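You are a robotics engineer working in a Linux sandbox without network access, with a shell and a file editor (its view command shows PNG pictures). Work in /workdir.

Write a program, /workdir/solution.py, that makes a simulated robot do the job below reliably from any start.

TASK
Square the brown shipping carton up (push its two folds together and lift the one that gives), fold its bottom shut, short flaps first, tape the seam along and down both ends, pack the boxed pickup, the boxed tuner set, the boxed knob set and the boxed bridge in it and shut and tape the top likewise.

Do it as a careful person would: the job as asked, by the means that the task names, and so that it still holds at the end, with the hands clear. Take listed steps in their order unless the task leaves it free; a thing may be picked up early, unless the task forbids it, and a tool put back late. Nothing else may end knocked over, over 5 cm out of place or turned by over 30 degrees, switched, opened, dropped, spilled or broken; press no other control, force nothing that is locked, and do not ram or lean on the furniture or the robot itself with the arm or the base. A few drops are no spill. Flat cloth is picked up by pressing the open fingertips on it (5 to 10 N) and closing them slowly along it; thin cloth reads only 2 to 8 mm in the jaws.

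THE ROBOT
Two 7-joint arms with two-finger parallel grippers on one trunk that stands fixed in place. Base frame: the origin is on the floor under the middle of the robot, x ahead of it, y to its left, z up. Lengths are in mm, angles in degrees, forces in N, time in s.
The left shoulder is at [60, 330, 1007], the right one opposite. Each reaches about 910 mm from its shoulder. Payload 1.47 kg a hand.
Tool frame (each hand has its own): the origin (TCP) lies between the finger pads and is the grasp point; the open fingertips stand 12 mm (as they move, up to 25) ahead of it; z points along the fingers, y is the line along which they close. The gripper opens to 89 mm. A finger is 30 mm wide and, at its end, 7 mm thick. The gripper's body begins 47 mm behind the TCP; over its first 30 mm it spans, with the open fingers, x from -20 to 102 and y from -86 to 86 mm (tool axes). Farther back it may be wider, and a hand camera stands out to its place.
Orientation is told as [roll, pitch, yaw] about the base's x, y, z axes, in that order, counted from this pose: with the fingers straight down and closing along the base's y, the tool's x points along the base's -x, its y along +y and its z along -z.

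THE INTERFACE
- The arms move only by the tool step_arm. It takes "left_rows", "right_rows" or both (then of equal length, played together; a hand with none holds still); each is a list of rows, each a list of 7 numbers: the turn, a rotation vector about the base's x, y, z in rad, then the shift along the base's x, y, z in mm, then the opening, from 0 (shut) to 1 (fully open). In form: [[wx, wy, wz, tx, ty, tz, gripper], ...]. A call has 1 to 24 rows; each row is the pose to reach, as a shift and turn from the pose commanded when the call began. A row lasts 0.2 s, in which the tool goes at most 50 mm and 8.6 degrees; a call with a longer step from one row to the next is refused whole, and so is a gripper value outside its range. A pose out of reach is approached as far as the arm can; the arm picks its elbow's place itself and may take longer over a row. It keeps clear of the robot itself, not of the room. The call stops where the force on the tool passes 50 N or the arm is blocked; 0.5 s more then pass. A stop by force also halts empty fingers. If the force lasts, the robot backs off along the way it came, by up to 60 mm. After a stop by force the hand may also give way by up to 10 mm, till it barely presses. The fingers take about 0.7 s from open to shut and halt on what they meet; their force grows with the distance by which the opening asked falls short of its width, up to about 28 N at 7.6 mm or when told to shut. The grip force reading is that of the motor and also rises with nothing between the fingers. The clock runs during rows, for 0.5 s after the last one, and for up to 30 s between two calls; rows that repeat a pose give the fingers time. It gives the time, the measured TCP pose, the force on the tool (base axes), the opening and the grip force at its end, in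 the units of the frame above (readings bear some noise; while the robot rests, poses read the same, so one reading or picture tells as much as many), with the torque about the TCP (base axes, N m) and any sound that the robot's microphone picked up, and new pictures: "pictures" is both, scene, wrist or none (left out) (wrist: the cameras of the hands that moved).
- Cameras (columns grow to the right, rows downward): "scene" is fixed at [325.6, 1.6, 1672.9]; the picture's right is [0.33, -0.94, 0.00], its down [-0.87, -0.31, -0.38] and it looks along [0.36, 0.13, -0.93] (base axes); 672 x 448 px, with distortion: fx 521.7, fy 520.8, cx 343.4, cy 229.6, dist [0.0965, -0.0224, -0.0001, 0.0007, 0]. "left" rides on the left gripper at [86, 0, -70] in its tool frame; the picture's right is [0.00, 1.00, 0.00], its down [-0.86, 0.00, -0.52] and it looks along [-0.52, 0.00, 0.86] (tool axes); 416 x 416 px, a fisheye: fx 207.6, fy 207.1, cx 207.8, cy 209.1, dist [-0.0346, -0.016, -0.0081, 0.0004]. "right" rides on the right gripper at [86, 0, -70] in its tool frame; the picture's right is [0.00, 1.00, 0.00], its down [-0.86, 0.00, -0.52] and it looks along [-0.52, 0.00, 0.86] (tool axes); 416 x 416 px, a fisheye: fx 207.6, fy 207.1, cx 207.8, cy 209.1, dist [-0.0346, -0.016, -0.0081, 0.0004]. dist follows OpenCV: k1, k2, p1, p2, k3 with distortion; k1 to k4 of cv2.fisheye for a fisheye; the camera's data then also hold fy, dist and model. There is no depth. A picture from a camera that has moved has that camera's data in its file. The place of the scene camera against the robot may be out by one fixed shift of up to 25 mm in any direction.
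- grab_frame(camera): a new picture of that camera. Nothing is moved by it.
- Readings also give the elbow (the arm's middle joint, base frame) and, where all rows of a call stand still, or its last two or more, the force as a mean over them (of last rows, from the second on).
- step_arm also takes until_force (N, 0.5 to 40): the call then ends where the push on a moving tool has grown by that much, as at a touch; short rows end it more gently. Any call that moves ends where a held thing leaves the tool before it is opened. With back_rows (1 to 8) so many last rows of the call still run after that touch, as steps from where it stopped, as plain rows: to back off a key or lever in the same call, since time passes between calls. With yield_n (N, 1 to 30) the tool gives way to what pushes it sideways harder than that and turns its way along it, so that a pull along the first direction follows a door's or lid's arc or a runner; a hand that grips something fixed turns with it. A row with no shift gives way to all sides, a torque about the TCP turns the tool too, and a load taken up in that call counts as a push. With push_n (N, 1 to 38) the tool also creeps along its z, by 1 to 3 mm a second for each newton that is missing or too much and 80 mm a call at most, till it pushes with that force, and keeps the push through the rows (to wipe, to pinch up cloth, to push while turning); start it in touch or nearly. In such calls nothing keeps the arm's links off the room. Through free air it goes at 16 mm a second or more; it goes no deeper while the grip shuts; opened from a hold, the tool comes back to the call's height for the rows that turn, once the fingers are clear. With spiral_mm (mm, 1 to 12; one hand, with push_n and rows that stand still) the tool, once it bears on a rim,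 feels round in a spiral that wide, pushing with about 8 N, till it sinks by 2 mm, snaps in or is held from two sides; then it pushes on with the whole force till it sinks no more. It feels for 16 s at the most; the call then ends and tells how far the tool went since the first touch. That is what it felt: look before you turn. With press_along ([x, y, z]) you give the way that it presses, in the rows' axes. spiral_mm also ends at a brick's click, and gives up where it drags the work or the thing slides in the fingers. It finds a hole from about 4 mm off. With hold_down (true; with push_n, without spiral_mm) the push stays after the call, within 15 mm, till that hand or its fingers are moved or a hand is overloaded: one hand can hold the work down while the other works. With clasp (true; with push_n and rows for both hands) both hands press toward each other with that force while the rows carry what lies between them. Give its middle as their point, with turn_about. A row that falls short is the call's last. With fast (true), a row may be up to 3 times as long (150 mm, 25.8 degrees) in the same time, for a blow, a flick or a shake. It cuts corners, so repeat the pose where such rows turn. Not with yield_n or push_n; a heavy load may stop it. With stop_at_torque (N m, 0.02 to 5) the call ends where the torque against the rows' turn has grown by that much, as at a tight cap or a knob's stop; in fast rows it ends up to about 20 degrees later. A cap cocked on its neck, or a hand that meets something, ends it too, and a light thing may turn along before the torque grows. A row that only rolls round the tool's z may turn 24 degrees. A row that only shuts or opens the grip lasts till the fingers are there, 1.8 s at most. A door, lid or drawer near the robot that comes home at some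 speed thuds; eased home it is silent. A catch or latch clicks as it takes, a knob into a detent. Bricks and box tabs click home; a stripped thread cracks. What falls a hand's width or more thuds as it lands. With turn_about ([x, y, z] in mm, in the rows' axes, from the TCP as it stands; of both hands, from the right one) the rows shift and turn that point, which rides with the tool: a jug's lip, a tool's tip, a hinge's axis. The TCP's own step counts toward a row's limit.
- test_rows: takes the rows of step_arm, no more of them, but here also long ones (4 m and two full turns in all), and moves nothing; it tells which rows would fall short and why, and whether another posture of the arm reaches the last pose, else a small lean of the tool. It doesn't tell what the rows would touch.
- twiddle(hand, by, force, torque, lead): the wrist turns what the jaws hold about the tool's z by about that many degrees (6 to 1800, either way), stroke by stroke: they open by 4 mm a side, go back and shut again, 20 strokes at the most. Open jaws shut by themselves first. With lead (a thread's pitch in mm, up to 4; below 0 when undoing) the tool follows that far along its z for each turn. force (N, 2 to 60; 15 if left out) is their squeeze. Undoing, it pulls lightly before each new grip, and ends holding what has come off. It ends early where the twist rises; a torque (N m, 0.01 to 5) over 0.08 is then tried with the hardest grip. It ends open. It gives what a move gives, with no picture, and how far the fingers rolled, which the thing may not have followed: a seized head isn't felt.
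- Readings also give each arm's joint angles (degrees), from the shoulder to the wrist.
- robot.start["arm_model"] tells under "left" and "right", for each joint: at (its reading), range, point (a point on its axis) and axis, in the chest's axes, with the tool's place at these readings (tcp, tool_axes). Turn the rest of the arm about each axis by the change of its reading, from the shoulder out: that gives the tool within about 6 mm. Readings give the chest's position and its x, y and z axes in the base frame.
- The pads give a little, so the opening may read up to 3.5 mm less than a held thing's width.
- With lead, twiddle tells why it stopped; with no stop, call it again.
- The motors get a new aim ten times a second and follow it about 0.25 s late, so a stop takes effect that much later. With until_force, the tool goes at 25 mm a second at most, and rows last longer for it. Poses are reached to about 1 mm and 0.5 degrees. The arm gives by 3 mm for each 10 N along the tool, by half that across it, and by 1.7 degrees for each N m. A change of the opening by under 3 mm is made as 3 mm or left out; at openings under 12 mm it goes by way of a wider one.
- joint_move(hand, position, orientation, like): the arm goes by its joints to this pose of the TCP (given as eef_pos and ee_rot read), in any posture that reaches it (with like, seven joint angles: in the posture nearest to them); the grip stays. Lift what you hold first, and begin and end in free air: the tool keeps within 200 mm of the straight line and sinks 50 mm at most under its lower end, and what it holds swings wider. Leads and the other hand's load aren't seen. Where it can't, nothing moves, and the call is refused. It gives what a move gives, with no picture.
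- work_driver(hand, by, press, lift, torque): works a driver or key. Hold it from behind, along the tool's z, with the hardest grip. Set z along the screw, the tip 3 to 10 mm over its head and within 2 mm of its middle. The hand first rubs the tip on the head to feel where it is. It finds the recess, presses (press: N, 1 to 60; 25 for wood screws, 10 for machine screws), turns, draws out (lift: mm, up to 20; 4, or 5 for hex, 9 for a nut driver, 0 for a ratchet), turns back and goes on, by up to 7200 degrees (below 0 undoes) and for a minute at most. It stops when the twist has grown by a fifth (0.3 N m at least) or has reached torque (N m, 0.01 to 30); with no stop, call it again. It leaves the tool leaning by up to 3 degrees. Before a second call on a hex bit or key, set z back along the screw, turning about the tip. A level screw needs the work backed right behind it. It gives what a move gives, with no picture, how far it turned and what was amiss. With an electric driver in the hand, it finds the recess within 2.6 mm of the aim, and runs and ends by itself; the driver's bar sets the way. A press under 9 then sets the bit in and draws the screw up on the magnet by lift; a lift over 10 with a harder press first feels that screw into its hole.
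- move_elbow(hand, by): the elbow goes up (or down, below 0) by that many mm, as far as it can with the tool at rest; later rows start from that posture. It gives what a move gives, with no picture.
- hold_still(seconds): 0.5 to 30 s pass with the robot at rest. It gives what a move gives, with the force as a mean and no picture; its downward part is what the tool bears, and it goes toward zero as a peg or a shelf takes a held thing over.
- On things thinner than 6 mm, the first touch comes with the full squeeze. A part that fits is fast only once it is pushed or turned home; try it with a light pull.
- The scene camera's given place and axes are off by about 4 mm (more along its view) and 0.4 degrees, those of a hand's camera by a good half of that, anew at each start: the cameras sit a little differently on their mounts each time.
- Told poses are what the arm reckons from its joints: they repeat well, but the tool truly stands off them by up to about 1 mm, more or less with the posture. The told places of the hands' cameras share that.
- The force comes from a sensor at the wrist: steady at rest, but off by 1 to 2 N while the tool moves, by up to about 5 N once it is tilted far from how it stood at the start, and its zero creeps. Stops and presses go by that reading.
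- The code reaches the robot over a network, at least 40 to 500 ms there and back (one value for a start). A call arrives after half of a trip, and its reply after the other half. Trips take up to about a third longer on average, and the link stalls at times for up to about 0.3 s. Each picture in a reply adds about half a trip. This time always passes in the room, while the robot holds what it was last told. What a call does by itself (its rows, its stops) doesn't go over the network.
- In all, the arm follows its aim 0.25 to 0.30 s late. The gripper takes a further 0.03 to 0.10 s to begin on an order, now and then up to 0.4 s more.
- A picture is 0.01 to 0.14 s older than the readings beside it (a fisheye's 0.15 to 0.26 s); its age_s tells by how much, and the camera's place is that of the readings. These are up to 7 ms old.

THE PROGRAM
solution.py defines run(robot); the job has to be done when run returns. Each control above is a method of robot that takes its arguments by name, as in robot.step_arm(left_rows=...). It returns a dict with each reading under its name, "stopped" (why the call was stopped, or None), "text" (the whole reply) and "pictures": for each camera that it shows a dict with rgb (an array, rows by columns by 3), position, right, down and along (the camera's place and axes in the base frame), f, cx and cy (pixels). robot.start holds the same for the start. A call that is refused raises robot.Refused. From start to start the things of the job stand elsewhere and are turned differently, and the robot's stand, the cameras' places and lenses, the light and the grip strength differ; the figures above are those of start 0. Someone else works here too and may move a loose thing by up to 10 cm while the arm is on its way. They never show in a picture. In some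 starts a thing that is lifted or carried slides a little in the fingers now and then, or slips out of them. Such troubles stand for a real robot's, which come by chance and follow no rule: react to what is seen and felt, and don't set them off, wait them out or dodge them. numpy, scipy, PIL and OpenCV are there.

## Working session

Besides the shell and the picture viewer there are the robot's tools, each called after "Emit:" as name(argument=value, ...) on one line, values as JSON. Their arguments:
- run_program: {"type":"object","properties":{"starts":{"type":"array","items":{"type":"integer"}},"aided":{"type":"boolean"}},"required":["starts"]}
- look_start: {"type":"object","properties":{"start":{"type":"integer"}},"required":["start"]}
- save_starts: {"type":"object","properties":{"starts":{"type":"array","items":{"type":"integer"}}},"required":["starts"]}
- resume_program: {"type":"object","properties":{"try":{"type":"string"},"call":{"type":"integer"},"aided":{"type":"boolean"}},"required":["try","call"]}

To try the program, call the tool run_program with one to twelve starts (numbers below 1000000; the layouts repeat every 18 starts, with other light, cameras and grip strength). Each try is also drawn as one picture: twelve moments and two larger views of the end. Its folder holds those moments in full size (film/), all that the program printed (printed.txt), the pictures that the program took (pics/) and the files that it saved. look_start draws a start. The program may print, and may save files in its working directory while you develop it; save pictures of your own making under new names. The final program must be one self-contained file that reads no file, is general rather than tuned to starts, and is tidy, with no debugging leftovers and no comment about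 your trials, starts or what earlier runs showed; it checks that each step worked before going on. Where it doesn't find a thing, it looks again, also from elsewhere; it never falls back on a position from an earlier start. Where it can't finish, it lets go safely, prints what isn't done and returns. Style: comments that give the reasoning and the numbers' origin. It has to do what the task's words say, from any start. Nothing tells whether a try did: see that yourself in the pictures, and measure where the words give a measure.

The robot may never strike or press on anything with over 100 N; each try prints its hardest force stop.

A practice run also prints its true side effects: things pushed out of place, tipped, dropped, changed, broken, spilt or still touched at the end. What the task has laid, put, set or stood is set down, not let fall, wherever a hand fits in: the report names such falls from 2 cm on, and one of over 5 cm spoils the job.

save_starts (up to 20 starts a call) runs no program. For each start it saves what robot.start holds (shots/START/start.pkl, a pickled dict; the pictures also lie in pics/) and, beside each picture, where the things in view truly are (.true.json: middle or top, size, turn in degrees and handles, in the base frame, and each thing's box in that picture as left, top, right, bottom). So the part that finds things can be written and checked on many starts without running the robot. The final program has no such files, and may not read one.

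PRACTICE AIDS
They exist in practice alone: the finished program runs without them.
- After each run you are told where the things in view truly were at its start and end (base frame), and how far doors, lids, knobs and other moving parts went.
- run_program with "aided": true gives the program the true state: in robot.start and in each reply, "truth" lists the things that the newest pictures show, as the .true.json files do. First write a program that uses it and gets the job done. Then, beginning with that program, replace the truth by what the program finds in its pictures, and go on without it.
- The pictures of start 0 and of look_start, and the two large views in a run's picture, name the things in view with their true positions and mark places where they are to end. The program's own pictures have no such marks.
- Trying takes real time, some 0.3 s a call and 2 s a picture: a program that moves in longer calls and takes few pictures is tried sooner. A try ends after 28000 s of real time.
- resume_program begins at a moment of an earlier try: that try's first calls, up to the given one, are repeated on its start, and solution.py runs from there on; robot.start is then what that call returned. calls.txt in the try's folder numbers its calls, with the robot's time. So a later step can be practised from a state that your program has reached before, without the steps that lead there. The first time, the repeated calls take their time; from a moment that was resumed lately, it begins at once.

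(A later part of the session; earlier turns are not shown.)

```bash
cd /workdir && sed -n 1,290p src/p3_steps.py
```

```text
# ------------------------------------------------------------------ the carton

def press(arms, hand, normal, force, free, stiffness, limit=12.0):
    """Go on against a surface until it pushes back with about `force`.

    `free` is the force read in free air. Tells how far the hand had to go.
    """
    gone = 0.0
    for _ in range(6):
        missing = force - (arms.force(hand) - free) @ normal
        if abs(missing) < 0.25 * force:
            return gone
        step = float(np.clip(missing / stiffness, -4, 4))
        gone += step
        if abs(gone) > limit:
            break
        arms.move(**{hand: shifted(arms.aim[hand], -step * normal)})
    raise Trouble('the %s hand does not feel the surface where it was seen' % hand)


def on_top(flat, side, height):
    return tips(flat.at(0, 110 * side, height), leaning(side * flat.u), 0.7)


def beside_fold(flat, side, height):
    return tips(flat.at(0, (FLAT_WIDE + 8) * side, height), leaning(side * flat.u), 0.7, -PAD)


def slide_flat(arms, flat, goal):
    """Press on the flat carton's walls and take it along: pads grip twice as well as the table."""
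    # Along the line in which they close, the fingers give and creep by about 10 mm.
    goal = Place(*(goal.c + np.clip((goal.c - flat.c) @ flat.e, -10, 10) * flat.e), goal.yaw)
    free = {h: arms.force(h) for h in HANDS}
    arms.both(lambda s: on_top(flat, s, 2 * BOARD), mm=6)
    for h in HANDS:
        press(arms, h, Z, 7, free[h], 3)
    height = {side: arms.aim[h].p[2] - tip_length(0.7) - TABLE for h, side in HANDS.items()}
    arms.both(lambda s: [on_top(flat.towards(goal, k / 4), s, height[s]) for k in range(1, 5)], mm=10, degrees=2)
    arms.both(lambda s: on_top(goal, s, 60), mm=15)


def clasp(place, pitch, half):
    """Fingertips on both long walls, `half` from the middle, the hands pitched about u."""
    def pose(side):
        # Leaning out by 35 degrees clears the flaps. Pitched back, a hand also has to lean out
        # further than its shoulder lies, or it comes in line with its forearm and the wrist locks.
        out = side * place.u
        reach = from_shoulder('left' if side > 0 else 'right', place.c)
        most = np.clip(bearing((reach @ place.e, -reach @ out)) + 2, 35, 58)
        R = leaning(out, np.interp(pitch, [-25, 0], [most, 35]), up=cos(pitch) * Z + sin(pitch) * place.e)
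        return tips(place.c + half * out, R, 0.7, edge=-PAD)
    return pose


SQUEEZE = HALF_WIDE - 5     # the arms' give makes 5 mm about 10 N, ten times the carton's weight
TURN_HEIGHT = TABLE + 175   # the flaps' corners swing 165 round the middle of the walls


def pitches(back_at, ahead_at):
    """(strain, pitch back, pitch ahead) for a quarter turn between two places.

    Pitched back too far, a hand comes in line with its forearm; pitched ahead
    too far, it is out of reach.
    """
    def cost(back):
        return sum(strain(hand, clasp(place, pitch, SQUEEZE)(side)) for hand, side in HANDS.items()
                   for place, pitch in ((back_at, back), (ahead_at, back + 90))) + 0.01 * abs(back + 25)
    return min((cost(back), back, back + 90) for back in range(-50, -4, 5))


def lying_place(flat, mirror):
    """Where squaring up leaves the carton, on a short wall."""
    return Place(*flat.at(0, 25 * mirror, HALF_LONG), flat.yaw)


def quarter_turn(arms, start, goal, first, last):
    """Clasp the carton at `start`, lift it, pitch it and set it down at `goal`."""
    def through(steps, **speed):
        arms.both(lambda s: [clasp(*step)(s) for step in steps], **speed)

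    through([(start, first, SQUEEZE)], mm=4)
    arms.clasping = True
    carried = [(start.towards(goal, k / 15).raised(TURN_HEIGHT + 30 * sin(12 * k)), first + (last - first) * k / 15,
                SQUEEZE) for k in range(16)]
    through(carried + [(goal.raised(goal.c[2] + 12), last, SQUEEZE)], mm=20)
    down = goal.raised(goal.c[2] - 3)
    through([(down, last, SQUEEZE)], mm=4)
    arms.clasping = False
    through([(down, last, HALF_WIDE + 6), (down, last, HALF_WIDE + 25)], mm=7)


def square_up(arms, flat, mirror, goal):
    """Open the flat carton to a tube and stand it at `goal`, bottom up.

    `mirror` is 1 where the short panel on top lies to the left, else -1.
    The carton is a four-bar linkage. Pushed together, both folds rise round the
    crease beneath. Its creases keep only about 0.6 of a bend, so they are bent
    on to 135 degrees before the tube is rolled on to a short wall.
    """
    u = mirror * flat.u

    def folds(opened, tilt, squeeze, sink, long_lean, short_lean, shift):
        crease = flat.c + (shift - 30) * u + 3 * Z
        give = 3 * min(1, opened / 60) - squeeze
        long = crease + 210 * (cos(tilt) * u + sin(tilt) * Z) + give * u
        short = crease + 150 * (sin(opened - tilt) * Z - cos(opened - tilt) * u) - give * u
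        long[2] = max(long[2] - sink / 3, TABLE + 2)
        short[2] = max(short[2] - sink, TABLE + 2 + 2 * PAD * sin(short_lean))
        return {mirror: tips(long, leaning(u, long_lean), 0.7, -PAD),
                -mirror: tips(short, leaning(-u, short_lean), 0.7, -PAD)}

    def through(stages, **speed):
        arms.both(lambda s: [folds(*stage)[s] for stage in stages], **speed)

    def span():
        return norm(arms.pose('left').p - arms.pose('right').p)

    def push():
        return (arms.force('left') - arms.force('right')) @ flat.u / 2

    if arms.both(lambda s: beside_fold(flat, s, 2), mm=5, until=6):
        raise Trouble('a finger came down on something beside the folds')
    # Lying flat, the linkage is near its dead point. It starts to give, slowly, at 25 to
    # 38 N once the folds are free to rise. A millimetre a side adds up to 3 N.
    squeeze = 17
    for _ in range(4):
        through([(0, 0, squeeze, 0, 0, 0, 0)], mm=5)
        if push() > 30:
            break
        squeeze += min(4, (34 - push()) / 2)
    flat_span = span()
    through([(opened, opened * 5 / 12, squeeze, 0, 0, 0, 0) for opened in (3, 6, 6, 6, 6, 6, 8, 10, 12, 12, 12, 15, 18)])
    squeeze -= 4        # which the folds' own way makes up for
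    for _ in range(10):
        through([(24, 10, squeeze, 0, 0, 0, 0)] * 4)
        if span() < flat_span - 5:      # 8 mm at 24 degrees
            break
        squeeze += float(np.clip((44 - push()) / 4, 0, 2.5))
    else:
        through([(0, 0, 10, 0, 0, 0, 0), (0, 0, -8, 0, 0, 0, 0)], mm=6)
        raise Trouble('the folds did not give')
    through([(30, 12.5, 10, 3, 0, 0, 0), (36, 15, 5, 6, 0, 0, 0),
             (42, 18, 3, 7, 0, 0, 0), (60, 26, 2, 8, 4, 4, 15), (75, 33, 2, 9, 8, 8, 30), (90, 41, 2, 10, 12, 12, 50),
             (105, 50, 2, 10, 12, 12, 70), (120, 59, 2, 10, 12, 12, 90), (135, 68, 2, 10, 12, 12, 110),
             (137, 69, 2, 10, 12, 12, 110)], mm=20, degrees=4)
    through([(135, 76, 2, 10, 12, 22, 120), (126, 82, 2, 10, 12, 28, 125), (116, 87, 2, 10, 12, 32, 130)],
            mm=20, degrees=4)
    through([(108, 89, 2, 10, 12, 32, 130), (100, 90, 2, 10, 12, 32, 130), (95, 90, 2, 10, 12, 32, 130)],
            mm=20, degrees=4)
    # The upper fingers rest in the groove of their corner. Leaning by more than
    # their angle of friction (under 45 degrees), they slide out of it and down the wall.
    through([(95, 90, 2, 10, lean, 32, 130) for lean in (28, 44, 60)], degrees=6)
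    through([(95, 90, 2, 55, 60, 32, 130)], mm=4)
    # It would sag the way it came, so the hand on that side stays while the other moves up.
    free = 'right' if mirror == 1 else 'left'
    arms.move(mm=4, **{free: shifted(arms.aim[free], 15 * Z - 25 * u)})
    lying = lying_place(flat, mirror)
    first, last = pitches(*(lying, goal)[::mirror])[1:][::mirror]
    steps = [(60, 0.2, 82, 100), (40, 0.45, 81, 100), (20, 0.7, 80, 95), (0, 1, 80, 90)]
    arms.both(lambda s: [clasp(lying.raised(lying.c[2] + up), share * first, guard if s == mirror else other)(s)
                         for up, share, guard, other in steps], mm=20, degrees=5)
    quarter_turn(arms, lying, goal, first, last)


def turn_over(arms, carton, goal):
    """Two quarter turns, holding the walls 20 mm from their middle towards the open top.

    That keeps the hands above the gun and the boxes when the carton stands low.
    """
    _, last, first = pitches(goal, carton)
    lying = Place(*goal.at(-30)[:2], TABLE + HALF_LONG, goal.yaw)
    for start, end in ((carton.raised(ON_FLAPS - 20), lying), (lying, goal.raised(UPRIGHT + 20))):
        arms.both(lambda s: [clasp(start.raised(start.c[2] + 70), 20, HALF_WIDE + 40)(s),
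                             clasp(start, first, HALF_WIDE + 12)(s)], mm=25)
        quarter_turn(arms, start, end, first, last)


def slide_carton(arms, carton, goal):
    """Clasp the upright carton and slide it over the table."""
    start, end = carton.raised(UPRIGHT + 20), goal.raised(UPRIGHT + 20)
    arms.both(lambda s: [clasp(start.raised(UPRIGHT + 170), 0, HALF_WIDE + 40)(s),
                         clasp(start, 0, HALF_WIDE + 12)(s)], mm=25)
    arms.both(clasp(start, 0, SQUEEZE), mm=4)
    arms.both(lambda s: [clasp(start.towards(end, k / 3), 0, SQUEEZE)(s) for k in (1, 2, 3)], mm=12, degrees=3)
    arms.both(lambda s: [clasp(end, 0, HALF_WIDE + off)(s) for off in (6, 25)], mm=7)


def on_flap(carton, out, hinge, rise_, angle, along):
    """A point on the outside of a flap bent in by `angle`, and the normal there."""
    normal = cos(angle) * out + sin(angle) * Z
    point = carton.c + hinge * out + rise_ * Z + along * (cos(angle) * Z - sin(angle) * out)
    return point + BOARD / 2 * normal, normal


def end_hands(carton):
    """The hand for each end of the carton: the far one goes to the nearer arm."""
    return {1: 'left', -1: 'right'} if carton.c[1] > 0 else {1: 'right', -1: 'left'}


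def fold_short_flaps(arms, carton, starts, deepest):
    """Bend in one short flap and then the other, the free hand backing the light carton.

    They keep about half of a bend, so they go well past flat.
    """
    hands = end_hands(carton)
    # Both lean back, for reach and to miss each other; the near one as far as its flap lets it.
    backing = {1: leaning(carton.e, -8), -1: leaning(carton.e, -45)}

    def flap(end, angle, along, off=0):
        point, normal = on_flap(carton, end * carton.e, SHORT_HINGE, SHORT_RISE, angle, along)
        R = leaning(carton.e, -15)
        if end < 0:     # 7 degrees towards its own arm is all that the long flaps leave room for
            R = turn(carton.e, -7 * HANDS[hands[end]]) @ leaning(carton.e, np.interp(angle, [80, 125], [-48, -25]))
        return touching(point + off * normal, normal, R, 0.0)

    def wall(end, off, up=0):
        return touching(carton.at(end * (HALF_LONG + off), 0, 30 + up), end * carton.e, backing[end], 0.0)

    def aside(end, pose):
        return shifted(pose, 110 * HANDS[hands[end]] * carton.u)

    def fold(end):
        start = starts[end]
        way = [flap(end, a, 62) for a in np.linspace(start, max(60, start), 8)]
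        arms.move(mm=12, **{hands[end]: way})
        # From here on the push is mostly downward. The way back follows the same arc,
        # because going straight up would drag the carton along.
        way = [flap(end, a, 62 - (a - 60) / 10) for a in np.linspace(max(60, start), deepest[end], 8)]
        arms.move(mm=12, **{hands[end]: way + way[-1:] * 3, hands[-end]: wall(-end, 30)})
        arms.move(mm=20, **{hands[end]: way[::-2] + [flap(end, 40, 62), flap(end, 10, 80, 10)]})

    first = flap(1, starts[1], 62, 18)
    arms.move(**{hands[1]: [aside(1, flap(1, 0, 115, 20)), shifted(first, 25 * Z), first],
                 hands[-1]: [aside(-1, wall(-1, 50, 130)), wall(-1, 30, 30), wall(-1, 12)]})
    arms.move(mm=6, **{hands[-1]: wall(-1, 1)})
    fold(1)
    arms.move(mm=25, **{hands[1]: [wall(1, 18, 50), wall(1, 12)],
                        hands[-1]: [flap(-1, 0, 40, 35), flap(-1, starts[-1], 62, 15)]})
    arms.move(mm=6, **{hands[1]: wall(1, 2)})
    fold(-1)
    arms.move(**{hands[end]: aside(end, flap(end, 0, 115, 20)) for end in (1, -1)})


def fold_long_flaps(arms, carton, starts):
    """Crease the long flaps one after the other while the short ones are held down."""
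    def edge(side, angle, up):
        point, _ = on_flap(carton, side * carton.u, LONG_HINGE, LONG_RISE, angle, LONG_FLAP)
        return tips(point + up * Z, leaning(side * carton.u, 15 + max(0, angle) * 2 / 3), 0.7, edge=-4)

    def face(side, angle, along, off=0):
        point, normal = on_flap(carton, side * carton.u, LONG_HINGE, LONG_RISE, angle, along)
        return touching(point + off * normal, normal, leaning(side * carton.u, 45), 0.7)

    def crease(hand, start):
        # Pushed on its face, the flap would shove the light carton away. Pressed
        # on its top edge, it folds with little push to the side.
        side = HANDS[hand]
        angles = np.linspace(start, max(45, start), 12)
        arms.move(mm=12, **{hand: [edge(side, start, 6)] + [edge(side, angle, -3.5) for angle in angles]})
        arms.move(mm=12, **{hand: [face(side, *step) for step in ((55, 66), (65, 60), (75, 56), (85, 54), (95, 54))]})

    def over_short_flaps(height):
        return tips(carton.at(0, 32, SHORT_RISE + height), leaning(carton.u), 1.0)

    arms.move(left=[over_short_flaps(130), over_short_flaps(60)],
              right=[edge(-1, starts[1], 60), edge(-1, starts[1], 20)])
    arms.move(mm=10, left=over_short_flaps(2))
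    crease('right', starts[1])
    # The right flap now holds the short ones, and the right hand the carton.
    arms.move(left=[over_short_flaps(115), edge(1, starts[0], 40), edge(1, starts[0], 20)])
    crease('left', starts[0])
    arms.both(lambda s: [face(s, angle, 54) for angle in (75, 60, 45, 30)] + [face(s, 20, 90, 50)], mm=20)


def holding_pose(carton, height):
    """A finger over each long flap at the near end, 30 mm from the seam.

    The hand leans away to the near left, which leaves the far half to the gun.
    """
    return tips(carton.at(-57, 0, LID + height), leaning(turn(Z, 129) @ carton.e, 45), 1.0, edge=PAD)


def hold_shut(arms, carton):
    """The left hand holds both long flaps down."""
    above = holding_pose(carton, 70)
    # Leaning sideways first keeps the hand out of line with its forearm, where the wrist is singular.
    arms.move(left=[Pose(above.p + 40 * Z, leaning(carton.u, 45)), above])
    free = arms.force('left')
```

```bash
cd /workdir && sed -n 290,560p src/p3_steps.py
```

```text
    free = arms.force('left')
    arms.move(mm=10, left=holding_pose(carton, -4))
    press(arms, 'left', Z, 11, free, 2)


# ------------------------------------------------------------------ the gun

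# The gun's pitch: the angle from the seam ahead of it (towards the robot) up to
# its handle. The blade meets the surface under the roller from 47 degrees on
# where the roller runs down a wall, so it passes the near wall at less.
FAR_PITCH, NEAR_PITCH = 102, 35


def gun_pose(roller, e, pitch):
    """The pose of a gun that stands on edge with its roller's middle at `roller`."""
    x = cos(pitch) * e - sin(pitch) * Z
    R = axes(np.cross(Z, e), x)
    return Pose(roller - R @ ROLLER, R)


def gun_grasp(place):
    return Pose(place.c + 2 * Z, leaning(place.e), 0.55)


class Gun:
    """The tape gun, from when the right hand takes it until it is put back."""

    def __init__(self, arms, eyes):
        self.arms, self.eyes = arms, eyes
        self.home = None        # where it was first found
        self.seat = None        # its pose in the tool frame
        self.carton = None      # what it is working on

    def move(self, poses, **speed):
        """Move the gun, rather than the hand, through the poses."""
        turns = [pose.R @ self.seat.R.T for pose in poses]
        self.arms.move(right=[Pose(pose.p - R @ self.seat.p, R) for pose, R in zip(poses, turns)], **speed)

    def check_seat(self, most=math.inf):
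        """See how it now sits in the jaws; its roller may have strayed by `most` mm."""
        seat = self.eyes.gun_seat(self.seat)
        self.seat = seat or self.seat
        strayed = norm(self.seat.p + self.seat.R @ ROLLER - ROLLER) if seat else math.inf
        if strayed > most:
            raise Trouble('the gun has slid in the jaws')

    @staticmethod
    def rolling_up(place):
        """From lying to upright. Lifted flat, its weight would swing it down in the
        jaws, so it is first rolled up on the table over the rim of its roller."""
        pivot = place.at(0, -ROLLER[1] - ROLLER_RADIUS, -GUN_HALF - 2)
        rolled = [Pose(pivot + turn(place.e, a) @ (place.c - pivot), turn(place.e, a) @ leaning(place.e))
                  for a in (0, 5, 15, 25, 35, 45, 55, 70)]
        return rolled[:-1] + [Pose(rolled[-2].p + 30 * Z, rolled[-1].R), gun_pose(place.at(150, -10, 90), place.e, 30)]

    def take(self, place):
        arms = self.arms
        if arms.move(mm=5, until=6, right=gun_grasp(place)):
            raise Trouble('the fingers came down on the gun')
        arms.grip('right', 0.0)
        if abs(arms.width('right') - 2 * HANDLE_HALF + 2) > 3:
            arms.grip('right', 0.55)
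            raise Trouble("the jaws did not find the gun's handle")
        arms.holding['right'] = 'gun'
        self.home, self.seat, self.carton = self.home or place, Pose(2 * Z, np.eye(3)), None
        self.move(self.rolling_up(place)[1:], mm=25, degrees=5)

    def put_back(self):
        if self.carton:
            self.lift_off()
        way = self.rolling_up(self.home)[::-1]
        self.move([shifted(way[0], 60 * Z), way[0]])
        self.check_seat()
        self.move(way[1:], mm=20, degrees=5)
        self.arms.holding['right'] = None
        self.arms.grip('right', 0.55)
        self.arms.move(right=shifted(self.arms.aim['right'], 120 * Z))

    def lift_off(self):
        """From anywhere along the strip: off the wall, up, and away to the right."""
        hand, carton = self.arms.aim['right'], self.carton
        along, _, up = (hand.p + hand.R @ (self.seat.p + self.seat.R @ ROLLER) - carton.c) @ carton.R
        clear = shifted(hand, 18 * np.sign(along) * (abs(along) > HALF_LONG - 10) * carton.e)
        self.arms.move(mm=6, right=clear)
        self.arms.move(mm=30, right=within_reach('right', shifted(clear, max(0, LID + 55 - up) * Z)))
        self.move([gun_pose(carton.at(20, -190, LID + 70), carton.e, 45)], mm=30)
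        self.carton = None

    def tape(self, carton):
        """One strip: up the far wall, along the seam, down the near wall, cut."""
        arms, e = self.arms, carton.e
        error = np.zeros(3)     # what the roller felt: where the carton is, against where it was seen

        def roller(along, up, pitch, facing, force):
            """The roller on the carton at (along, up), where its surface is turned by
            `facing` from the far wall's (0) over the top's (90) to the near wall's (180)."""
            normal = cos(facing) * e + sin(facing) * Z
            pose = gun_pose(carton.at(along, 0, up) + ROLLER_RADIUS * normal + error, e, pitch)
            # Arm and grip give at the roller: 1.6 N/mm along the gun and 0.59 across
            # it, and the gun's own weight lowers it by up to 3 mm.
            x, y = pose.R[:, 0], pose.R[:, 1]
            return shifted(pose, -force * (x * (normal @ x) / 1.6 + y * (normal @ y) / 0.59) - 3 * cos(pitch) * y)

        def feel(facing, pitch, force):
            """Press on with this force. On the top that corrects the height, elsewhere the place along the seam."""
            normal = cos(facing) * e + sin(facing) * Z
            across = sin(pitch + facing) ** 2
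            gone = press(arms, 'right', normal, force, free, 1 / (across / 0.59 + (1 - across) / 1.6))
            error[:] -= gone * (Z if facing == 90 else e / cos(facing))
            return abs(gone)

        def behind(aside, height):
            return touching(carton.at(50, aside, top + height), Z, leaning(carton.u, 30), 0.6)

        top, foot = LID, LID - 50
        self.move([gun_pose(carton.at(150, -120, top + 10), e, 75), gun_pose(carton.at(140, -20, top), e, 95)],
                  mm=30, degrees=6)
        self.carton = carton
        self.check_seat(18)
        self.move([roller(HALF_LONG + 14, foot, FAR_PITCH, 0, 0)], mm=20)
        self.check_seat(18)
        free = arms.force('right')
        self.move([roller(HALF_LONG, foot, FAR_PITCH, 0, 4.5)], mm=4)
        feel(0, FAR_PITCH, 4.5)
        self.move([roller(HALF_LONG, top - 8, 100, 0, 4.5)], mm=8)
        if 'rip' not in arms.heard:
            raise Trouble('no tape came off the roll')
        self.move([roller(HALF_LONG, top - 2, 100, 0, 4.5)]
                  + [roller(HALF_LONG - 1, top, 100 - f / 3, f, 4.5 + f / 45) for f in range(15, 91, 15)]
                  + [roller(35, top, 64, 90, 6.5)], mm=8, degrees=4)
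        self.check_seat(45)
        feel(90, 64, 6.5)
        # The tape now holds the flaps. The left hand makes way for the gun and then
        # holds the carton behind it, on the seam, so that the roller can't turn it.
        held = arms.aim['left']
        arms.move(left=[shifted(held, 40 * Z + 20 * carton.u), shifted(held, 50 * Z + 110 * carton.u), behind(130, 50)])
        self.move([roller(-30, top, 52, 90, 6), roller(-90, top, 42, 90, 5.5)], mm=10, degrees=4)
        arms.move(left=[behind(8, 30), behind(8, 12)])
        unloaded = arms.force('left')
        arms.move(mm=5, left=behind(8, -6))
        press(arms, 'left', Z, 15, unloaded, 2.5)
        feel(90, 42, 5.5)
        # Pushed up, the roller gives way towards the top, so under load it would hang on
        # the near edge. It goes round ever more lightly, and presses on again just below.
        self.move([roller(1 - HALF_LONG, top, 45 - facing / 18, facing, force)
                   for facing, force in ((90, 5), (105, 4), (120, 3), (135, 2), (150, 1), (165, 0))]
                  + [roller(-HALF_LONG - 3, top - 5, NEAR_PITCH, 180, 0)], mm=5, degrees=4)
        for _ in range(3):      # again, if the roller was found off the wall at the foot
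            self.move([roller(-HALF_LONG, top - 7, NEAR_PITCH, 180, 5)], mm=6)
            feel(180, NEAR_PITCH, 5)
            self.move([roller(-HALF_LONG, foot, NEAR_PITCH, 180, 5)], mm=6)
            if feel(180, NEAR_PITCH, 5) < 3:
                break
        for pitch in (48, 55, 60, 65):
            self.move([roller(-HALF_LONG, foot, pitch, 180, 5)], degrees=3)
            if 'snap' in arms.heard:
                break
        else:
            raise Trouble('the blade did not cut the tape')
        self.lift_off()
        arms.move(left=behind(60, 80))


# ------------------------------------------------------------------ the boxes

GRIP_DEPTH = 15     # the knuckles of a hand that sets a box on the floor are then level with the hinges
HAND_BACK = 60      # a box's end sticks out this far behind the fingers, just beyond the hand's back
INSIDE_LONG = HALF_LONG - BOARD
CEILING = UPRIGHT + SHORT_RISE - BOARD / 2      # the underside of the shut short flaps
CARRY_HEIGHT = 1000.0


def slide_box(arms, hand, first, last):
    """Press on a box's top and take it along."""
    free = arms.force(hand)
    arms.move(mm=5, **{hand: shifted(first, -2 * Z)})
    press(arms, hand, Z, 6, free, 2.2)
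    arms.move(mm=12, **{hand: shifted(arms.aim[hand], last.p - first.p)})
    arms.move(**{hand: [shifted(last, 20 * Z), over(hand, last)]})


def over(hand, pose, height=CARRY_HEIGHT):
    return within_reach(hand, shifted(pose, (height - pose.p[2]) * Z))


def grasp_box(arms, hand, box, grasp):
    wide = box.size[1]
    if arms.move(mm=5, until=5, **{hand: grasp}):
        raise Trouble('the fingers came down on the ' + box.name)
    arms.grip(hand, (wide - 5.5) / JAWS)        # about 20 N, which spares the thin card
    if abs(arms.width(hand) - wide) > 3.5:
        arms.grip(hand, grasp.grip)
        raise Trouble('the jaws did not find the ' + box.name)
    arms.holding[hand] = box.name
    lifted = Pose(grasp.p, grasp.R)
    arms.move(mm=25, **{hand: [shifted(lifted, 60 * Z), over(hand, lifted)]})


def return_box(arms, hand, grasp):
    """Set a held box down where it was taken."""
    held = Pose(grasp.p, grasp.R)
    arms.move(**{hand: over(hand, arms.aim[hand])})
    arms.move(**{hand: arms.swing(hand, over(hand, held)) + [shifted(held, 40 * Z)]})
    arms.move(mm=5, until=5, **{hand: shifted(held, -3 * Z)})
    arms.holding[hand] = None
    arms.grip(hand, grasp.grip)


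def stack_pose(carton, size, end, level, gap):
    """The hand's pose that sets a box on `level`, `gap` from the wall at that end.

    The camera is over the carton's middle. Between the rigid walls the knuckles
    let the jaws open to 54 mm, and to 57 with the hand 14 degrees askew, which
    the 52 mm pickup needs to come free.
    """
    _, wide, high = size
    skew = 14 if wide > 51 else 0
    point = carton.at(end * (INSIDE_LONG - gap - HAND_BACK * cos(skew) - wide / 2 * sin(skew)))
    point[2] = level + high - GRIP_DEPTH
    R = leaning(turn(Z, skew) @ (-end * carton.e))
    return Pose(tips(point, R, wide / JAWS).p, R)


def entry_pose(seat, level):
    """Over the seat, with the box 12 mm above the open flaps."""
    return shifted(seat, (UPRIGHT + LONG_RISE + LONG_FLAP + 12 - level) * Z)


def set_box(arms, hand, box, carton, end, level, slack):
    """Lower the box until it is borne, at most `slack` over `level`, and let go.

    Tells on what level it rests, or None if it met something higher up and is still held.
    """
    wide = box.size[1]
    clear = stack_pose(carton, box.size, end, level, 14)
    # The two lower boxes leave 10 mm between them only if each lies against its end
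    # wall. So each is moved up to the wall, which at worst pushes the carton a little.
    seat = stack_pose(carton, box.size, end, level, -2 if level < FLOOR + 10 else 5)
    arms.move(mm=20, **{hand: entry_pose(clear, level)})
    if not arms.move(mm=8, until=6, **{hand: shifted(clear, max(FLOOR + 50 - level, 15) * Z)}):
        arms.move(mm=5, **{hand: shifted(seat, max(FLOOR + 46 - level, 12) * Z)})
        arms.move(mm=5, until=6, **{hand: shifted(seat, -12 * Z)})
    short = arms.pose(hand).p[2] - seat.p[2]
    if short > slack:
        arms.move(mm=15, **{hand: entry_pose(arms.aim[hand], level + short)})
        return None
    arms.holding[hand] = None
    arms.grip(hand, (wide + 3.3) / JAWS)
    arms.move(mm=8, **{hand: shifted(arms.aim[hand], 24 * Z)})
    # Once the fingers are over the box they shut, which draws the knuckles in from the flaps.
    arms.grip(hand, min(0.3, (wide - 8) / JAWS))
    if arms.width(hand) > wide - 5:
        arms.holding[hand] = box.name
        raise Trouble('the %s came up with the fingers' % box.name)
    arms.move(mm=20, **{hand: [shifted(arms.aim[hand], -14 * end * carton.e + 20 * Z), over(hand, clear)]})
    # Up to 14 mm come from the box sitting lower in the jaws, not from what it rests on.
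    return level + short * (short > 14)
```

```bash
cd /workdir && cat src/p4_run.py src/p9_dev.py
```

```text
# ------------------------------------------------------------------ the job

# Places (x, y of the left hand, lean ahead) from which the two cameras together see the whole bench.
VIEWPOINTS = (520, 200, 0), (600, 150, 25), (430, 300, 0)


def viewpoint(x, y, lean):
    return lambda side: Pose(np.array([x, y * side, 1060.0]), turn(Y, -lean) @ leaning(side * Y), 1.0)


def end_view(carton, end, hand):
    """A pose from which a camera sees the tape on an end wall."""
    out = HANDS[hand] * carton.u
    if end > 0:
        return within_reach(hand, Pose(carton.at(125, 0, LID + 60) + 70 * out, leaning(out + carton.e), 1.0))
    return Pose(carton.at(-195, 0, LID + 65), turn(carton.u, -25) @ leaning(out + 0.1 * carton.e), 1.0)


class Job:
    """The steps in their order. Each is checked by sight, and tried again if it has not worked."""

    def __init__(self, robot):
        self.arms = Arms(robot)
        self.eyes = Eyes(robot, self.arms)
        self.gun = Gun(self.arms, self.eyes)
        self.bench, self.unseen = None, set()
        self.flat = self.site = self.carton = None      # where the carton lies, where it is to stand, where it stands
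        self.flaps, self.views = OPEN, []               # the last look at the standing carton
        self.levels = {1: FLOOR, -1: FLOOR}             # the top of the stack at each end
        self.grasp = self.seat = None                   # where the box in work was taken, and where it was left
        self.strips = 0                                 # strips laid on this seam without trouble

    def steps(self):
        """(what, how, check) of each step."""
        def shutting(end):
            return [('fold the short %s flaps' % end, self.fold_short, partial(self.creased, ('far', 'near'), 36)),
                    ('fold the long %s flaps' % end, self.fold_long, partial(self.creased, ('left', 'right'), 28)),
                    ('tape the %s' % end, self.tape, self.taped)]

        return [('square the carton up', self.square, self.stands), *shutting('bottom'),
                ('turn the carton over', self.turn_over, self.upright),
                *(('pack the ' + name, partial(self.pack, name), partial(self.packed, name)) for name in BOXES),
                *shutting('top'), ('put the gun back', self.restore_gun, self.gun_at_home)]

    def achieve(self, what, how, check):
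        def attempt(action):
            try:
                return action()
            except Trouble as trouble:
                print('Trying to %s: %s.' % (what, trouble))
                self.let_go()
                self.survey()
                return False

        for _ in range(5):
            attempt(how)
            if attempt(check):
                return
        raise Trouble('five tries to %s failed' % what)

    def let_go(self):
        """Set down whatever is held, and take both hands up."""
        arms = self.arms
        for _ in range(3):
            try:
                if arms.clasping:
                    arms.clasping = False
                    arms.move(mm=5, until=5, **{h: shifted(pose, -120 * Z) for h, pose in arms.aim.items()})
                if arms.holding['right'] == 'gun':
                    self.gun.put_back()
                for hand in HANDS:
                    if arms.holding[hand]:
                        return_box(arms, hand, self.grasp)
                arms.move(mm=8, **{h: shifted(pose, -25 * pose.R[:, 2]) for h, pose in arms.aim.items() if pose.p[2] < 1000})
                self.rise()
                return
            except Trouble as trouble:
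                print('Letting go: %s.' % trouble)

    # Looking

    def rise(self):
        height = (self.carton.c[2] if self.carton else ON_FLAPS) + LONG_RISE + LONG_FLAP + 40
        self.arms.move(**{h: over(h, pose, height) for h, pose in self.arms.aim.items() if pose.p[2] < height - 1})

    def travel(self, pose):
        """Both hands go up over the flaps, and on to `pose(side)`."""
        self.rise()
        self.arms.move(**{h: self.arms.swing(h, pose(side)) for h, side in HANDS.items()})
        for hand in HANDS:
            self.arms.elbow_up(hand)

    def wake(self):
        first = viewpoint(*VIEWPOINTS[0])
        for hand, side in HANDS.items():
            self.arms.joint_move(hand, first(side))
        self.arms.both(first)
        for hand in HANDS:
            self.eyes.calibrate(hand)
        self.survey()
        self.need(*self.unseen)

    def survey(self):
        """Find all that lies on the bench, from one viewpoint after another as long as something is missing."""
        views = []
        standing = [self.carton.corners(HALF_LONG, HALF_WIDE, LONG_RISE + LONG_FLAP)] if self.carton else []
        self.unseen = {'gun', *(self.bench.boxes if self.bench else BOXES), *(() if self.carton else ['carton'])}
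        for point in VIEWPOINTS:
            self.travel(viewpoint(*point))
            views += self.eyes.views(standing)
            self.bench = self.bench or find_bench(views)
            if self.bench:
                self.unseen = {name for name in self.unseen if not self.spot(name, views, self.bench.area)}
            if not self.unseen:
                return

    def spot(self, name, views, area):
        """Look for a thing in an area, and note and tell where it is seen."""
        bench = self.bench
        if name == 'carton':
            seen = find_flat(views, area, self.flat)
            self.flat = seen or self.flat
        elif name == 'gun':
            seen = find_gun(views, area, bench.gun)
            bench.gun = seen or bench.gun
        else:
            seen = find_box(views, area, name, bench.boxes[name], tumbled=bool(self.grasp))
            bench.boxes[name] = seen or bench.boxes[name]
        return seen

    def need(self, *names):
        missing = sorted(self.unseen.intersection(names))
        if missing:
            raise Trouble('not to be seen: ' + ', '.join(missing))

    def approach(self, name, last, radius, **stops):
        """Go down to a thing, looking at each stop, since someone may move it. Tells just where it is."""
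        for poses in zip(*stops.values()):
            self.arms.move(**dict(zip(stops, poses)))
            seen = self.spot(name, [self.eyes.view(hand) for hand in stops], around(last, radius))
            if not seen or seen.off(last) > 12:
                raise Trouble('the %s is no longer where it was' % name)
        return seen

    def look(self, *states):
        """Look at the standing carton from both sides, or else from above; its flaps may be in these states."""
        last = self.carton
        for pose in (lambda side: Pose(last.at(0, 100 * side, 215), leaning(side * last.u, 25), 1.0),
                     viewpoint(*VIEWPOINTS[0])):
            self.travel(pose)
            if self.see(self.eyes.views(), *states):
                return
        raise Trouble('the carton is not to be seen as it should stand')

    def see(self, views, *states):
        found = find_carton(views, self.carton, states)
        if found:
            (self.carton, self.flaps), self.views = found, views
        return bool(found)

    def bends(self, names):
        return [flap_angle(self.views, self.carton, self.flaps, name) for name in names]

    # The carton

    def square(self):
        arms, self.site = self.arms, None
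        for _ in range(5):
            self.need('carton')
            mirror = 1 if self.flat.e[0] > 0 else -1
            flat = Place(*self.flat.c, wrap(self.flat.yaw, 180))
            site = self.bench.taping_place(ON_FLAPS)
            goal = self.bench.squaring_place(flat, mirror, site)
            stop = on_top if goal.off(flat) > 1 else beside_fold
            seen = self.approach('carton', self.flat, 300, **{h: [on_top(flat, side, 85)] for h, side in HANDS.items()})
            flat = Place(*seen.c, wrap(seen.yaw, 180))
            arms.both(lambda side: [stop(flat, side, 85), stop(flat, side, 22)])
            if stop is beside_fold:
                self.site = site
                square_up(arms, flat, mirror, site)
                return
            slide_flat(arms, flat, goal)
            self.survey()
        raise Trouble('it does not slide to where the fingers have room')

    def stands(self):
        if not self.site:
            return False
        self.carton = self.site
        try:
            self.look(OPEN)
        except Trouble:
            self.carton = None
            raise
        return True

    def fold_short(self):
        if self.carton.c[2] < ON_FLAPS - 1:
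            self.shift(self.bench.taping_place(UPRIGHT, self.carton))
        self.look(OPEN, HALF_FOLDED)
        # Over a stack, a flap can go past flat only until its edge comes down on the box.
        deepest = {end: min(125, 94 + math.degrees(math.asin(min(1, (CEILING - level) / SHORT_FLAP))))
                   for end, level in self.levels.items()}
        fold_short_flaps(self.arms, self.carton, dict(zip((1, -1), self.bends(('far', 'near')))), deepest)

    def fold_long(self):
        self.strips = 0
        fold_long_flaps(self.arms, self.carton, self.bends(('left', 'right')))

    def creased(self, names, least):
        self.look(OPEN, HALF_FOLDED, FOLDED)
        return min(self.bends(names)) > least

    def turn_over(self):
        self.look(SHUT)
        turn_over(self.arms, self.carton, self.site)
        self.carton = self.site.raised(UPRIGHT)

    def upright(self):
        if self.carton.c[2] > UPRIGHT + 1:
            return False
        self.look(OPEN)
        return True

    def shift(self, goal):
        if goal is not self.carton:
            self.look(OPEN)
            slide_carton(self.arms, self.carton, goal)
            self.carton = goal
            self.look(OPEN)

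    # The tape

    def fetch_gun(self):
        self.need('gun')
        arms, place = self.arms, self.bench.gun
        above = Pose(place.at(30, 0, 150), leaning(place.e), 0.55)
        arms.move(right=[Pose(above.p + 100 * Z, leaning(place.e - place.u), 0.55), above])
        arms.elbow_up('right')
        place = self.approach('gun', place, 240, right=[above, shifted(gun_grasp(place), 65 * Z)])
        arms.move(right=shifted(gun_grasp(place), 50 * Z))
        self.gun.take(place)

    def return_gun(self):
        self.gun.put_back()
        if not self.spot('gun', [self.eyes.view('right')], around(self.gun.home, 240)):
            raise Trouble('the gun is not where it was laid')

    def gun_at_home(self):
        return 'gun' not in self.unseen and self.bench.gun.off(self.gun.home) < 30

    def restore_gun(self):
        if not self.gun_at_home():
            self.fetch_gun()
            self.return_gun()

    def tape(self):
        self.look(FOLDED, SHUT)
        hold_shut(self.arms, self.carton)
        if not self.see(self.eyes.views(), SHUT):
            raise Trouble('the flaps are not shut under the hand')
        self.fetch_gun()
        self.gun.tape(self.carton)
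        self.strips += 1
        self.return_gun()

    def taped(self):
        self.look(FOLDED, SHUT)
        carton = self.carton
        if self.flaps is not SHUT or not tape_shows(self.views, carton.at(-100, 0, LID), carton.at(100, 0, LID), carton.u):
            return False
        hands = min((dict(zip((1, -1), order)) for order in itertools.permutations(HANDS)),
                    key=lambda hands: sum(strain(hand, end_view(carton, end, hand)) for end, hand in hands.items()))
        self.arms.move(**{hand: self.arms.swing(hand, end_view(carton, end, hand)) for end, hand in hands.items()})
        ends = [tape_shows([self.eyes.view(hand)], *(carton.at(end * HALF_LONG, 0, LID - down) for down in (6, 38)), carton.u)
                for end, hand in hands.items()]
        # In the walls' shade the tape can be too faint to see. Two strips laid by feel will do then.
        return all(ends) or self.strips > 1

    # The boxes

    def park(self, hand):
        """A hand makes room for the other, and keeps the carton in view."""
        side = HANDS[hand]
        pose = Pose(self.carton.at(-60, 230 * side, 230), leaning(side * self.carton.u, 20), 1.0)
        if norm(pose.p - self.arms.aim[hand].p) > 30:
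            self.arms.move(**{hand: self.arms.swing(hand, pose)})

    def fetch(self, name):
        """Grasp a box and lift it, after making room for the hand if need be. Tells which hand has it."""
        arms, bench = self.arms, self.bench
        for _ in range(10):
            self.need(name)
            box, way = bench.boxes[name], bench.way_to(name, self.carton)
            if not way:
                goal = bench.packing_place(name, self.carton)
                if not goal:
                    break
                self.shift(goal)
                continue
            hand, pose, pulled = way
            self.park(OTHER[hand])
            arms.move(**{hand: arms.swing(hand, over(hand, pose))})
            seen = self.approach(name, box, 130, **{hand: [over(hand, pose, TABLE + 150), shifted(pose, 33 * Z)]})
            pose = moved_with(pose, box, seen)
            arms.move(**{hand: shifted(pose, 28 * Z)})
            if not pulled:
                self.grasp = pose
                grasp_box(arms, hand, seen, pose)
                return hand
            slide_box(arms, hand, pose, pulled)
            if not self.spot(name, [self.eyes.view(hand)], around(seen, 290)):
                self.survey()
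        raise Trouble('no hand gets at it')

    def stow(self, hand, box):
        """Set a held box on its own stack or, if something is in the way there, wherever the flaps will shut over it."""
        arms, own = self.arms, BOXES[box.name][1]
        for end, lenient in ((own, False), (own, True), (-own, True)):
            level = self.levels[end]
            arms.move(**{hand: arms.swing(hand, over(hand, stack_pose(self.carton, box.size, end, level, 14)))})
            held = arms.pose(hand)
            load = held.p + np.array(list(itertools.product((-HAND_BACK, 45), (-28, 28), (8, 50)))) @ held.R.T
            if not self.see(self.eyes.views([load]), OPEN):
                raise Trouble('the carton is not to be seen')
            level = set_box(arms, hand, box, self.carton, end, level, CEILING - 4 - level - box.size[2] if lenient else 14)
            if level:
                return end, level
        raise Trouble('something in the carton is in its way')

    def pack(self, name):
        hand = self.fetch(name)
        try:
            self.seat = (hand, *self.stow(hand, self.bench.boxes[name]))
        except Dropped as drop:
            if self.carton.gap(drop.where[None], HALF_LONG, HALF_WIDE) < 30:
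                self.seat = hand, BOXES[name][1], self.levels[BOXES[name][1]]
            raise

    def packed(self, name):
        """The box shows where it was set, or it was last over the carton and is nowhere on the bench."""
        if not self.seat:
            return False
        (hand, end, level), box, self.seat = self.seat, self.bench.boxes[name], None
        views = self.eyes.views()
        self.see(views, OPEN)
        pose = stack_pose(self.carton, box.size, end, level, 2)
        x, y, _ = pose.p + (box.size[0] / 2 - HAND_BACK) * pose.R[:, 0]
        guesses = (box.at_place(Place(x, y, level + box.size[2] / 2, bearing(pose.R[:, 0]) + half)) for half in (0, 180))
        if best_of((fit_box([views[hand == 'right']], guess, 15, 15) for guess in guesses), 0.55):
            self.levels[end] = level + box.size[2]
        else:
            self.survey()
            if name not in self.unseen:
                return False
        self.grasp = None
        del self.bench.boxes[name]
        return True


def run(robot):
    job = Job(robot)
    to_do = job.steps()
    try:
        job.wake()
        while to_do:
            job.achieve(*to_do[0])
            del to_do[0]
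    except Trouble as trouble:
        print('Stopped: %s. Not done: %s.' % (trouble, '; '.join(step[0] for step in to_do)))
    job.let_go()


# ---- dev only: logs against the truth
import json, sys, time as _time
CN = 'brown shipping carton'
_T = {}
def _log(*a): open('dev.txt', 'a').write(' '.join(map(str, a)) + '\n')
def _who():
    f = sys._getframe(2); names = []
    while f:
        if isinstance(f.f_locals.get('self'), Job) and f.f_code.co_name not in ('attempt', 'achieve', '<genexpr>', '<listcomp>', '<setcomp>'): names.append(f.f_code.co_name)
        f = f.f_back
    return '.'.join(names[::-1])
def _picture(self, hand):
    o = self.robot.grab_frame(camera=hand); self.arms.now = {**self.arms.now, **o}; c = o['pictures'][hand]
    tr = o.get('truth') or []
    if isinstance(tr, dict): tr = tr.get('things', [])
    for t in tr: _T[t['name']] = t
    open('views.jsonl', 'a').write(json.dumps(dict(tag=_who(), cam=hand, position=list(map(float, c['position'])), truth=tr,
        now={k: v for k, v in self.arms.now.items() if k.startswith(('left_', 'right_', 'time'))})) + '\n')
    _T['time'] = self.arms.now['time']
    return c
Eyes.picture = _picture
def _err(a, b, period=360):
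    d = (a.c - b.c) @ b.R; return '%+.1f %+.1f %+.1f' % (d[0], d[1], wrap(a.yaw - b.yaw, period))
def _angles():
    return ' '.join(f"{n[22:].replace(' flap','').replace('bottom','B').replace('top','T').replace(' wall','W').replace(' ','')}={t['now']:.0f}"
                    for n, t in sorted(_T.items()) if n.startswith(CN) and 'now' in t and abs(t['now']) >= 1.5 and 'back wall' not in n and 'right wall' not in n)
def _true(kind, r, a):
    T = _T
    if kind == 'find_flat':
        t = T[CN + ' back wall']; v = -unit(t['axis']); c = np.array(t['centre']) + 75 * np.cross(Z, v); t = Place(c[0], c[1], 740, bearing(v))
    if kind == 'find_gun':
        t = T['red tape gun']; t = Place(*(np.array(t['centre']) + turn(Z, t['yaw']) @ (-42, -17, 0))[:2], 769, t['yaw'])
    if kind == 'find_box':
        t = T['boxed ' + a[2]]; t = Place(*t['centre'], t['yaw'])
    if kind == 'find_carton':
        q = T[CN]; yaw = wrap(q['yaw'], 180); P = Place(0, 0, 0, yaw); ins = np.array(T[CN + ' inside']['top']); rc = np.array(q['centre'])
        c = rc + 76.5 * np.sign((ins - rc) @ P.u) * P.u; t = Place(c[0], c[1], rc[2], yaw)
        return (f"err {_err(r[0], t)}" if r else f'true {t}') + f" z{rc[2]:.0f} tilt{q['tilt']} {_angles()}"
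    return f'err {_err(r, t)}' if r else f'true {t}'
_best = best_of; _scores = []
def best_of(fits, least):
    fits = list(fits); _scores[:] = sorted((round(float(s), 2) for _, s in fits), reverse=True)[:3]
    if sys._getframe(1).f_code.co_name == 'packed':
        b = max(fits, key=lambda f: f[1])[0]; t = _T.get('boxed ' + b.name)
        _log('   packed', b.name, _scores, t and (_err(b, Place(*t['centre'], t['yaw']), 180), t['centre'][2], t['tilt']))
    return _best(fits, least)
def _wrap(kind):
    f = globals()[kind]
    def g(*a, **k):
        t0 = _time.process_time(); r = f(*a, **k)
        try: tr = _true(kind, r, a)
        except Exception as e: tr = ''
        shown = (r[0], list(r[1].values())[::2]) if kind == 'find_carton' and r else r
        _log(f"{_T.get('time', 0):.0f} {_who()} {kind[5:] if kind[:4] == 'find' else kind}", a[2] if kind == 'find_box' else a[3] if kind == 'flap_angle' else '', shown, _scores if kind[:4] == 'find' else '', tr, 't%.1f' % (_time.process_time() - t0))
        return r
    globals()[kind] = g
for _k in ('find_flat', 'find_gun', 'find_box', 'find_carton', 'flap_angle', 'tape_shows'): _wrap(_k)
_seat = Eyes.gun_seat
def _gun_seat(self, last):
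    s = _seat(self, last); tr = ''
    if 'red tape gun' in _T:
        t = _T['red tape gun']; p, R = self.arms.pose('right')[:2]
        C = R.T @ (np.array(t['centre']) - p); H = R.T @ (np.array(t['handles'][0]) - p)
        d = math.degrees(math.atan2((C - H)[2], (C - H)[0])); Rg = turn(Y, -d); pg = C - Rg @ (42, C[1], 0)
        tr = f'true {pg.round(1)} {d:.1f} y{C[1]:.1f} roller err ' + (str((s.p + s.R @ ROLLER - pg - Rg @ ROLLER).round(1)) if s else '')
    _log(f"{_T['time']:.0f}   seat", s and s.p.round(1), _scores[:1], tr)
    return s
Eyes.gun_seat = _gun_seat
_send = Arms._send
def _logged(self, rows, until):
    try:
        return _send(self, rows, until)
    finally:
        f = sys._getframe(1)
        while f.f_code.co_name in ('move', 'both', 'grip', 'through', '_restore', '<lambda>', 'press'): f = f.f_back
        o = self.now; j = lambda v, n=0: ' '.join(f'{x:.{n}f}' for x in v)
        s = f"{o['time']:.1f} {f.f_code.co_name}:{f.f_lineno}"
        for h in rows[0]: s += f" |{h[0]} {j(o[h + '_eef_pos'])} F {j(o[h + '_ft_force'], 1)} w{o[h + '_grip_width']:.0f}/{o[h + '_grip_force']:.0f} q {j(o[h + '_joint angles'])}"
        open('moves.txt', 'a').write(s + ' ' + str(o.get('heard') or '') + ' ' + (o['stopped'] or '')[:75] + '\n')
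Arms._send = _logged
_print = print
def print(*a): _print('[%.0f]' % _T.get('time', 0), *a); _log('!!!', *a)
_achieve = Job.achieve
def _ach(self, what, how, check):
    _log('==', what, self.arms.now['time'])
    _achieve(self, what, how, check)
Job.achieve = _ach
```

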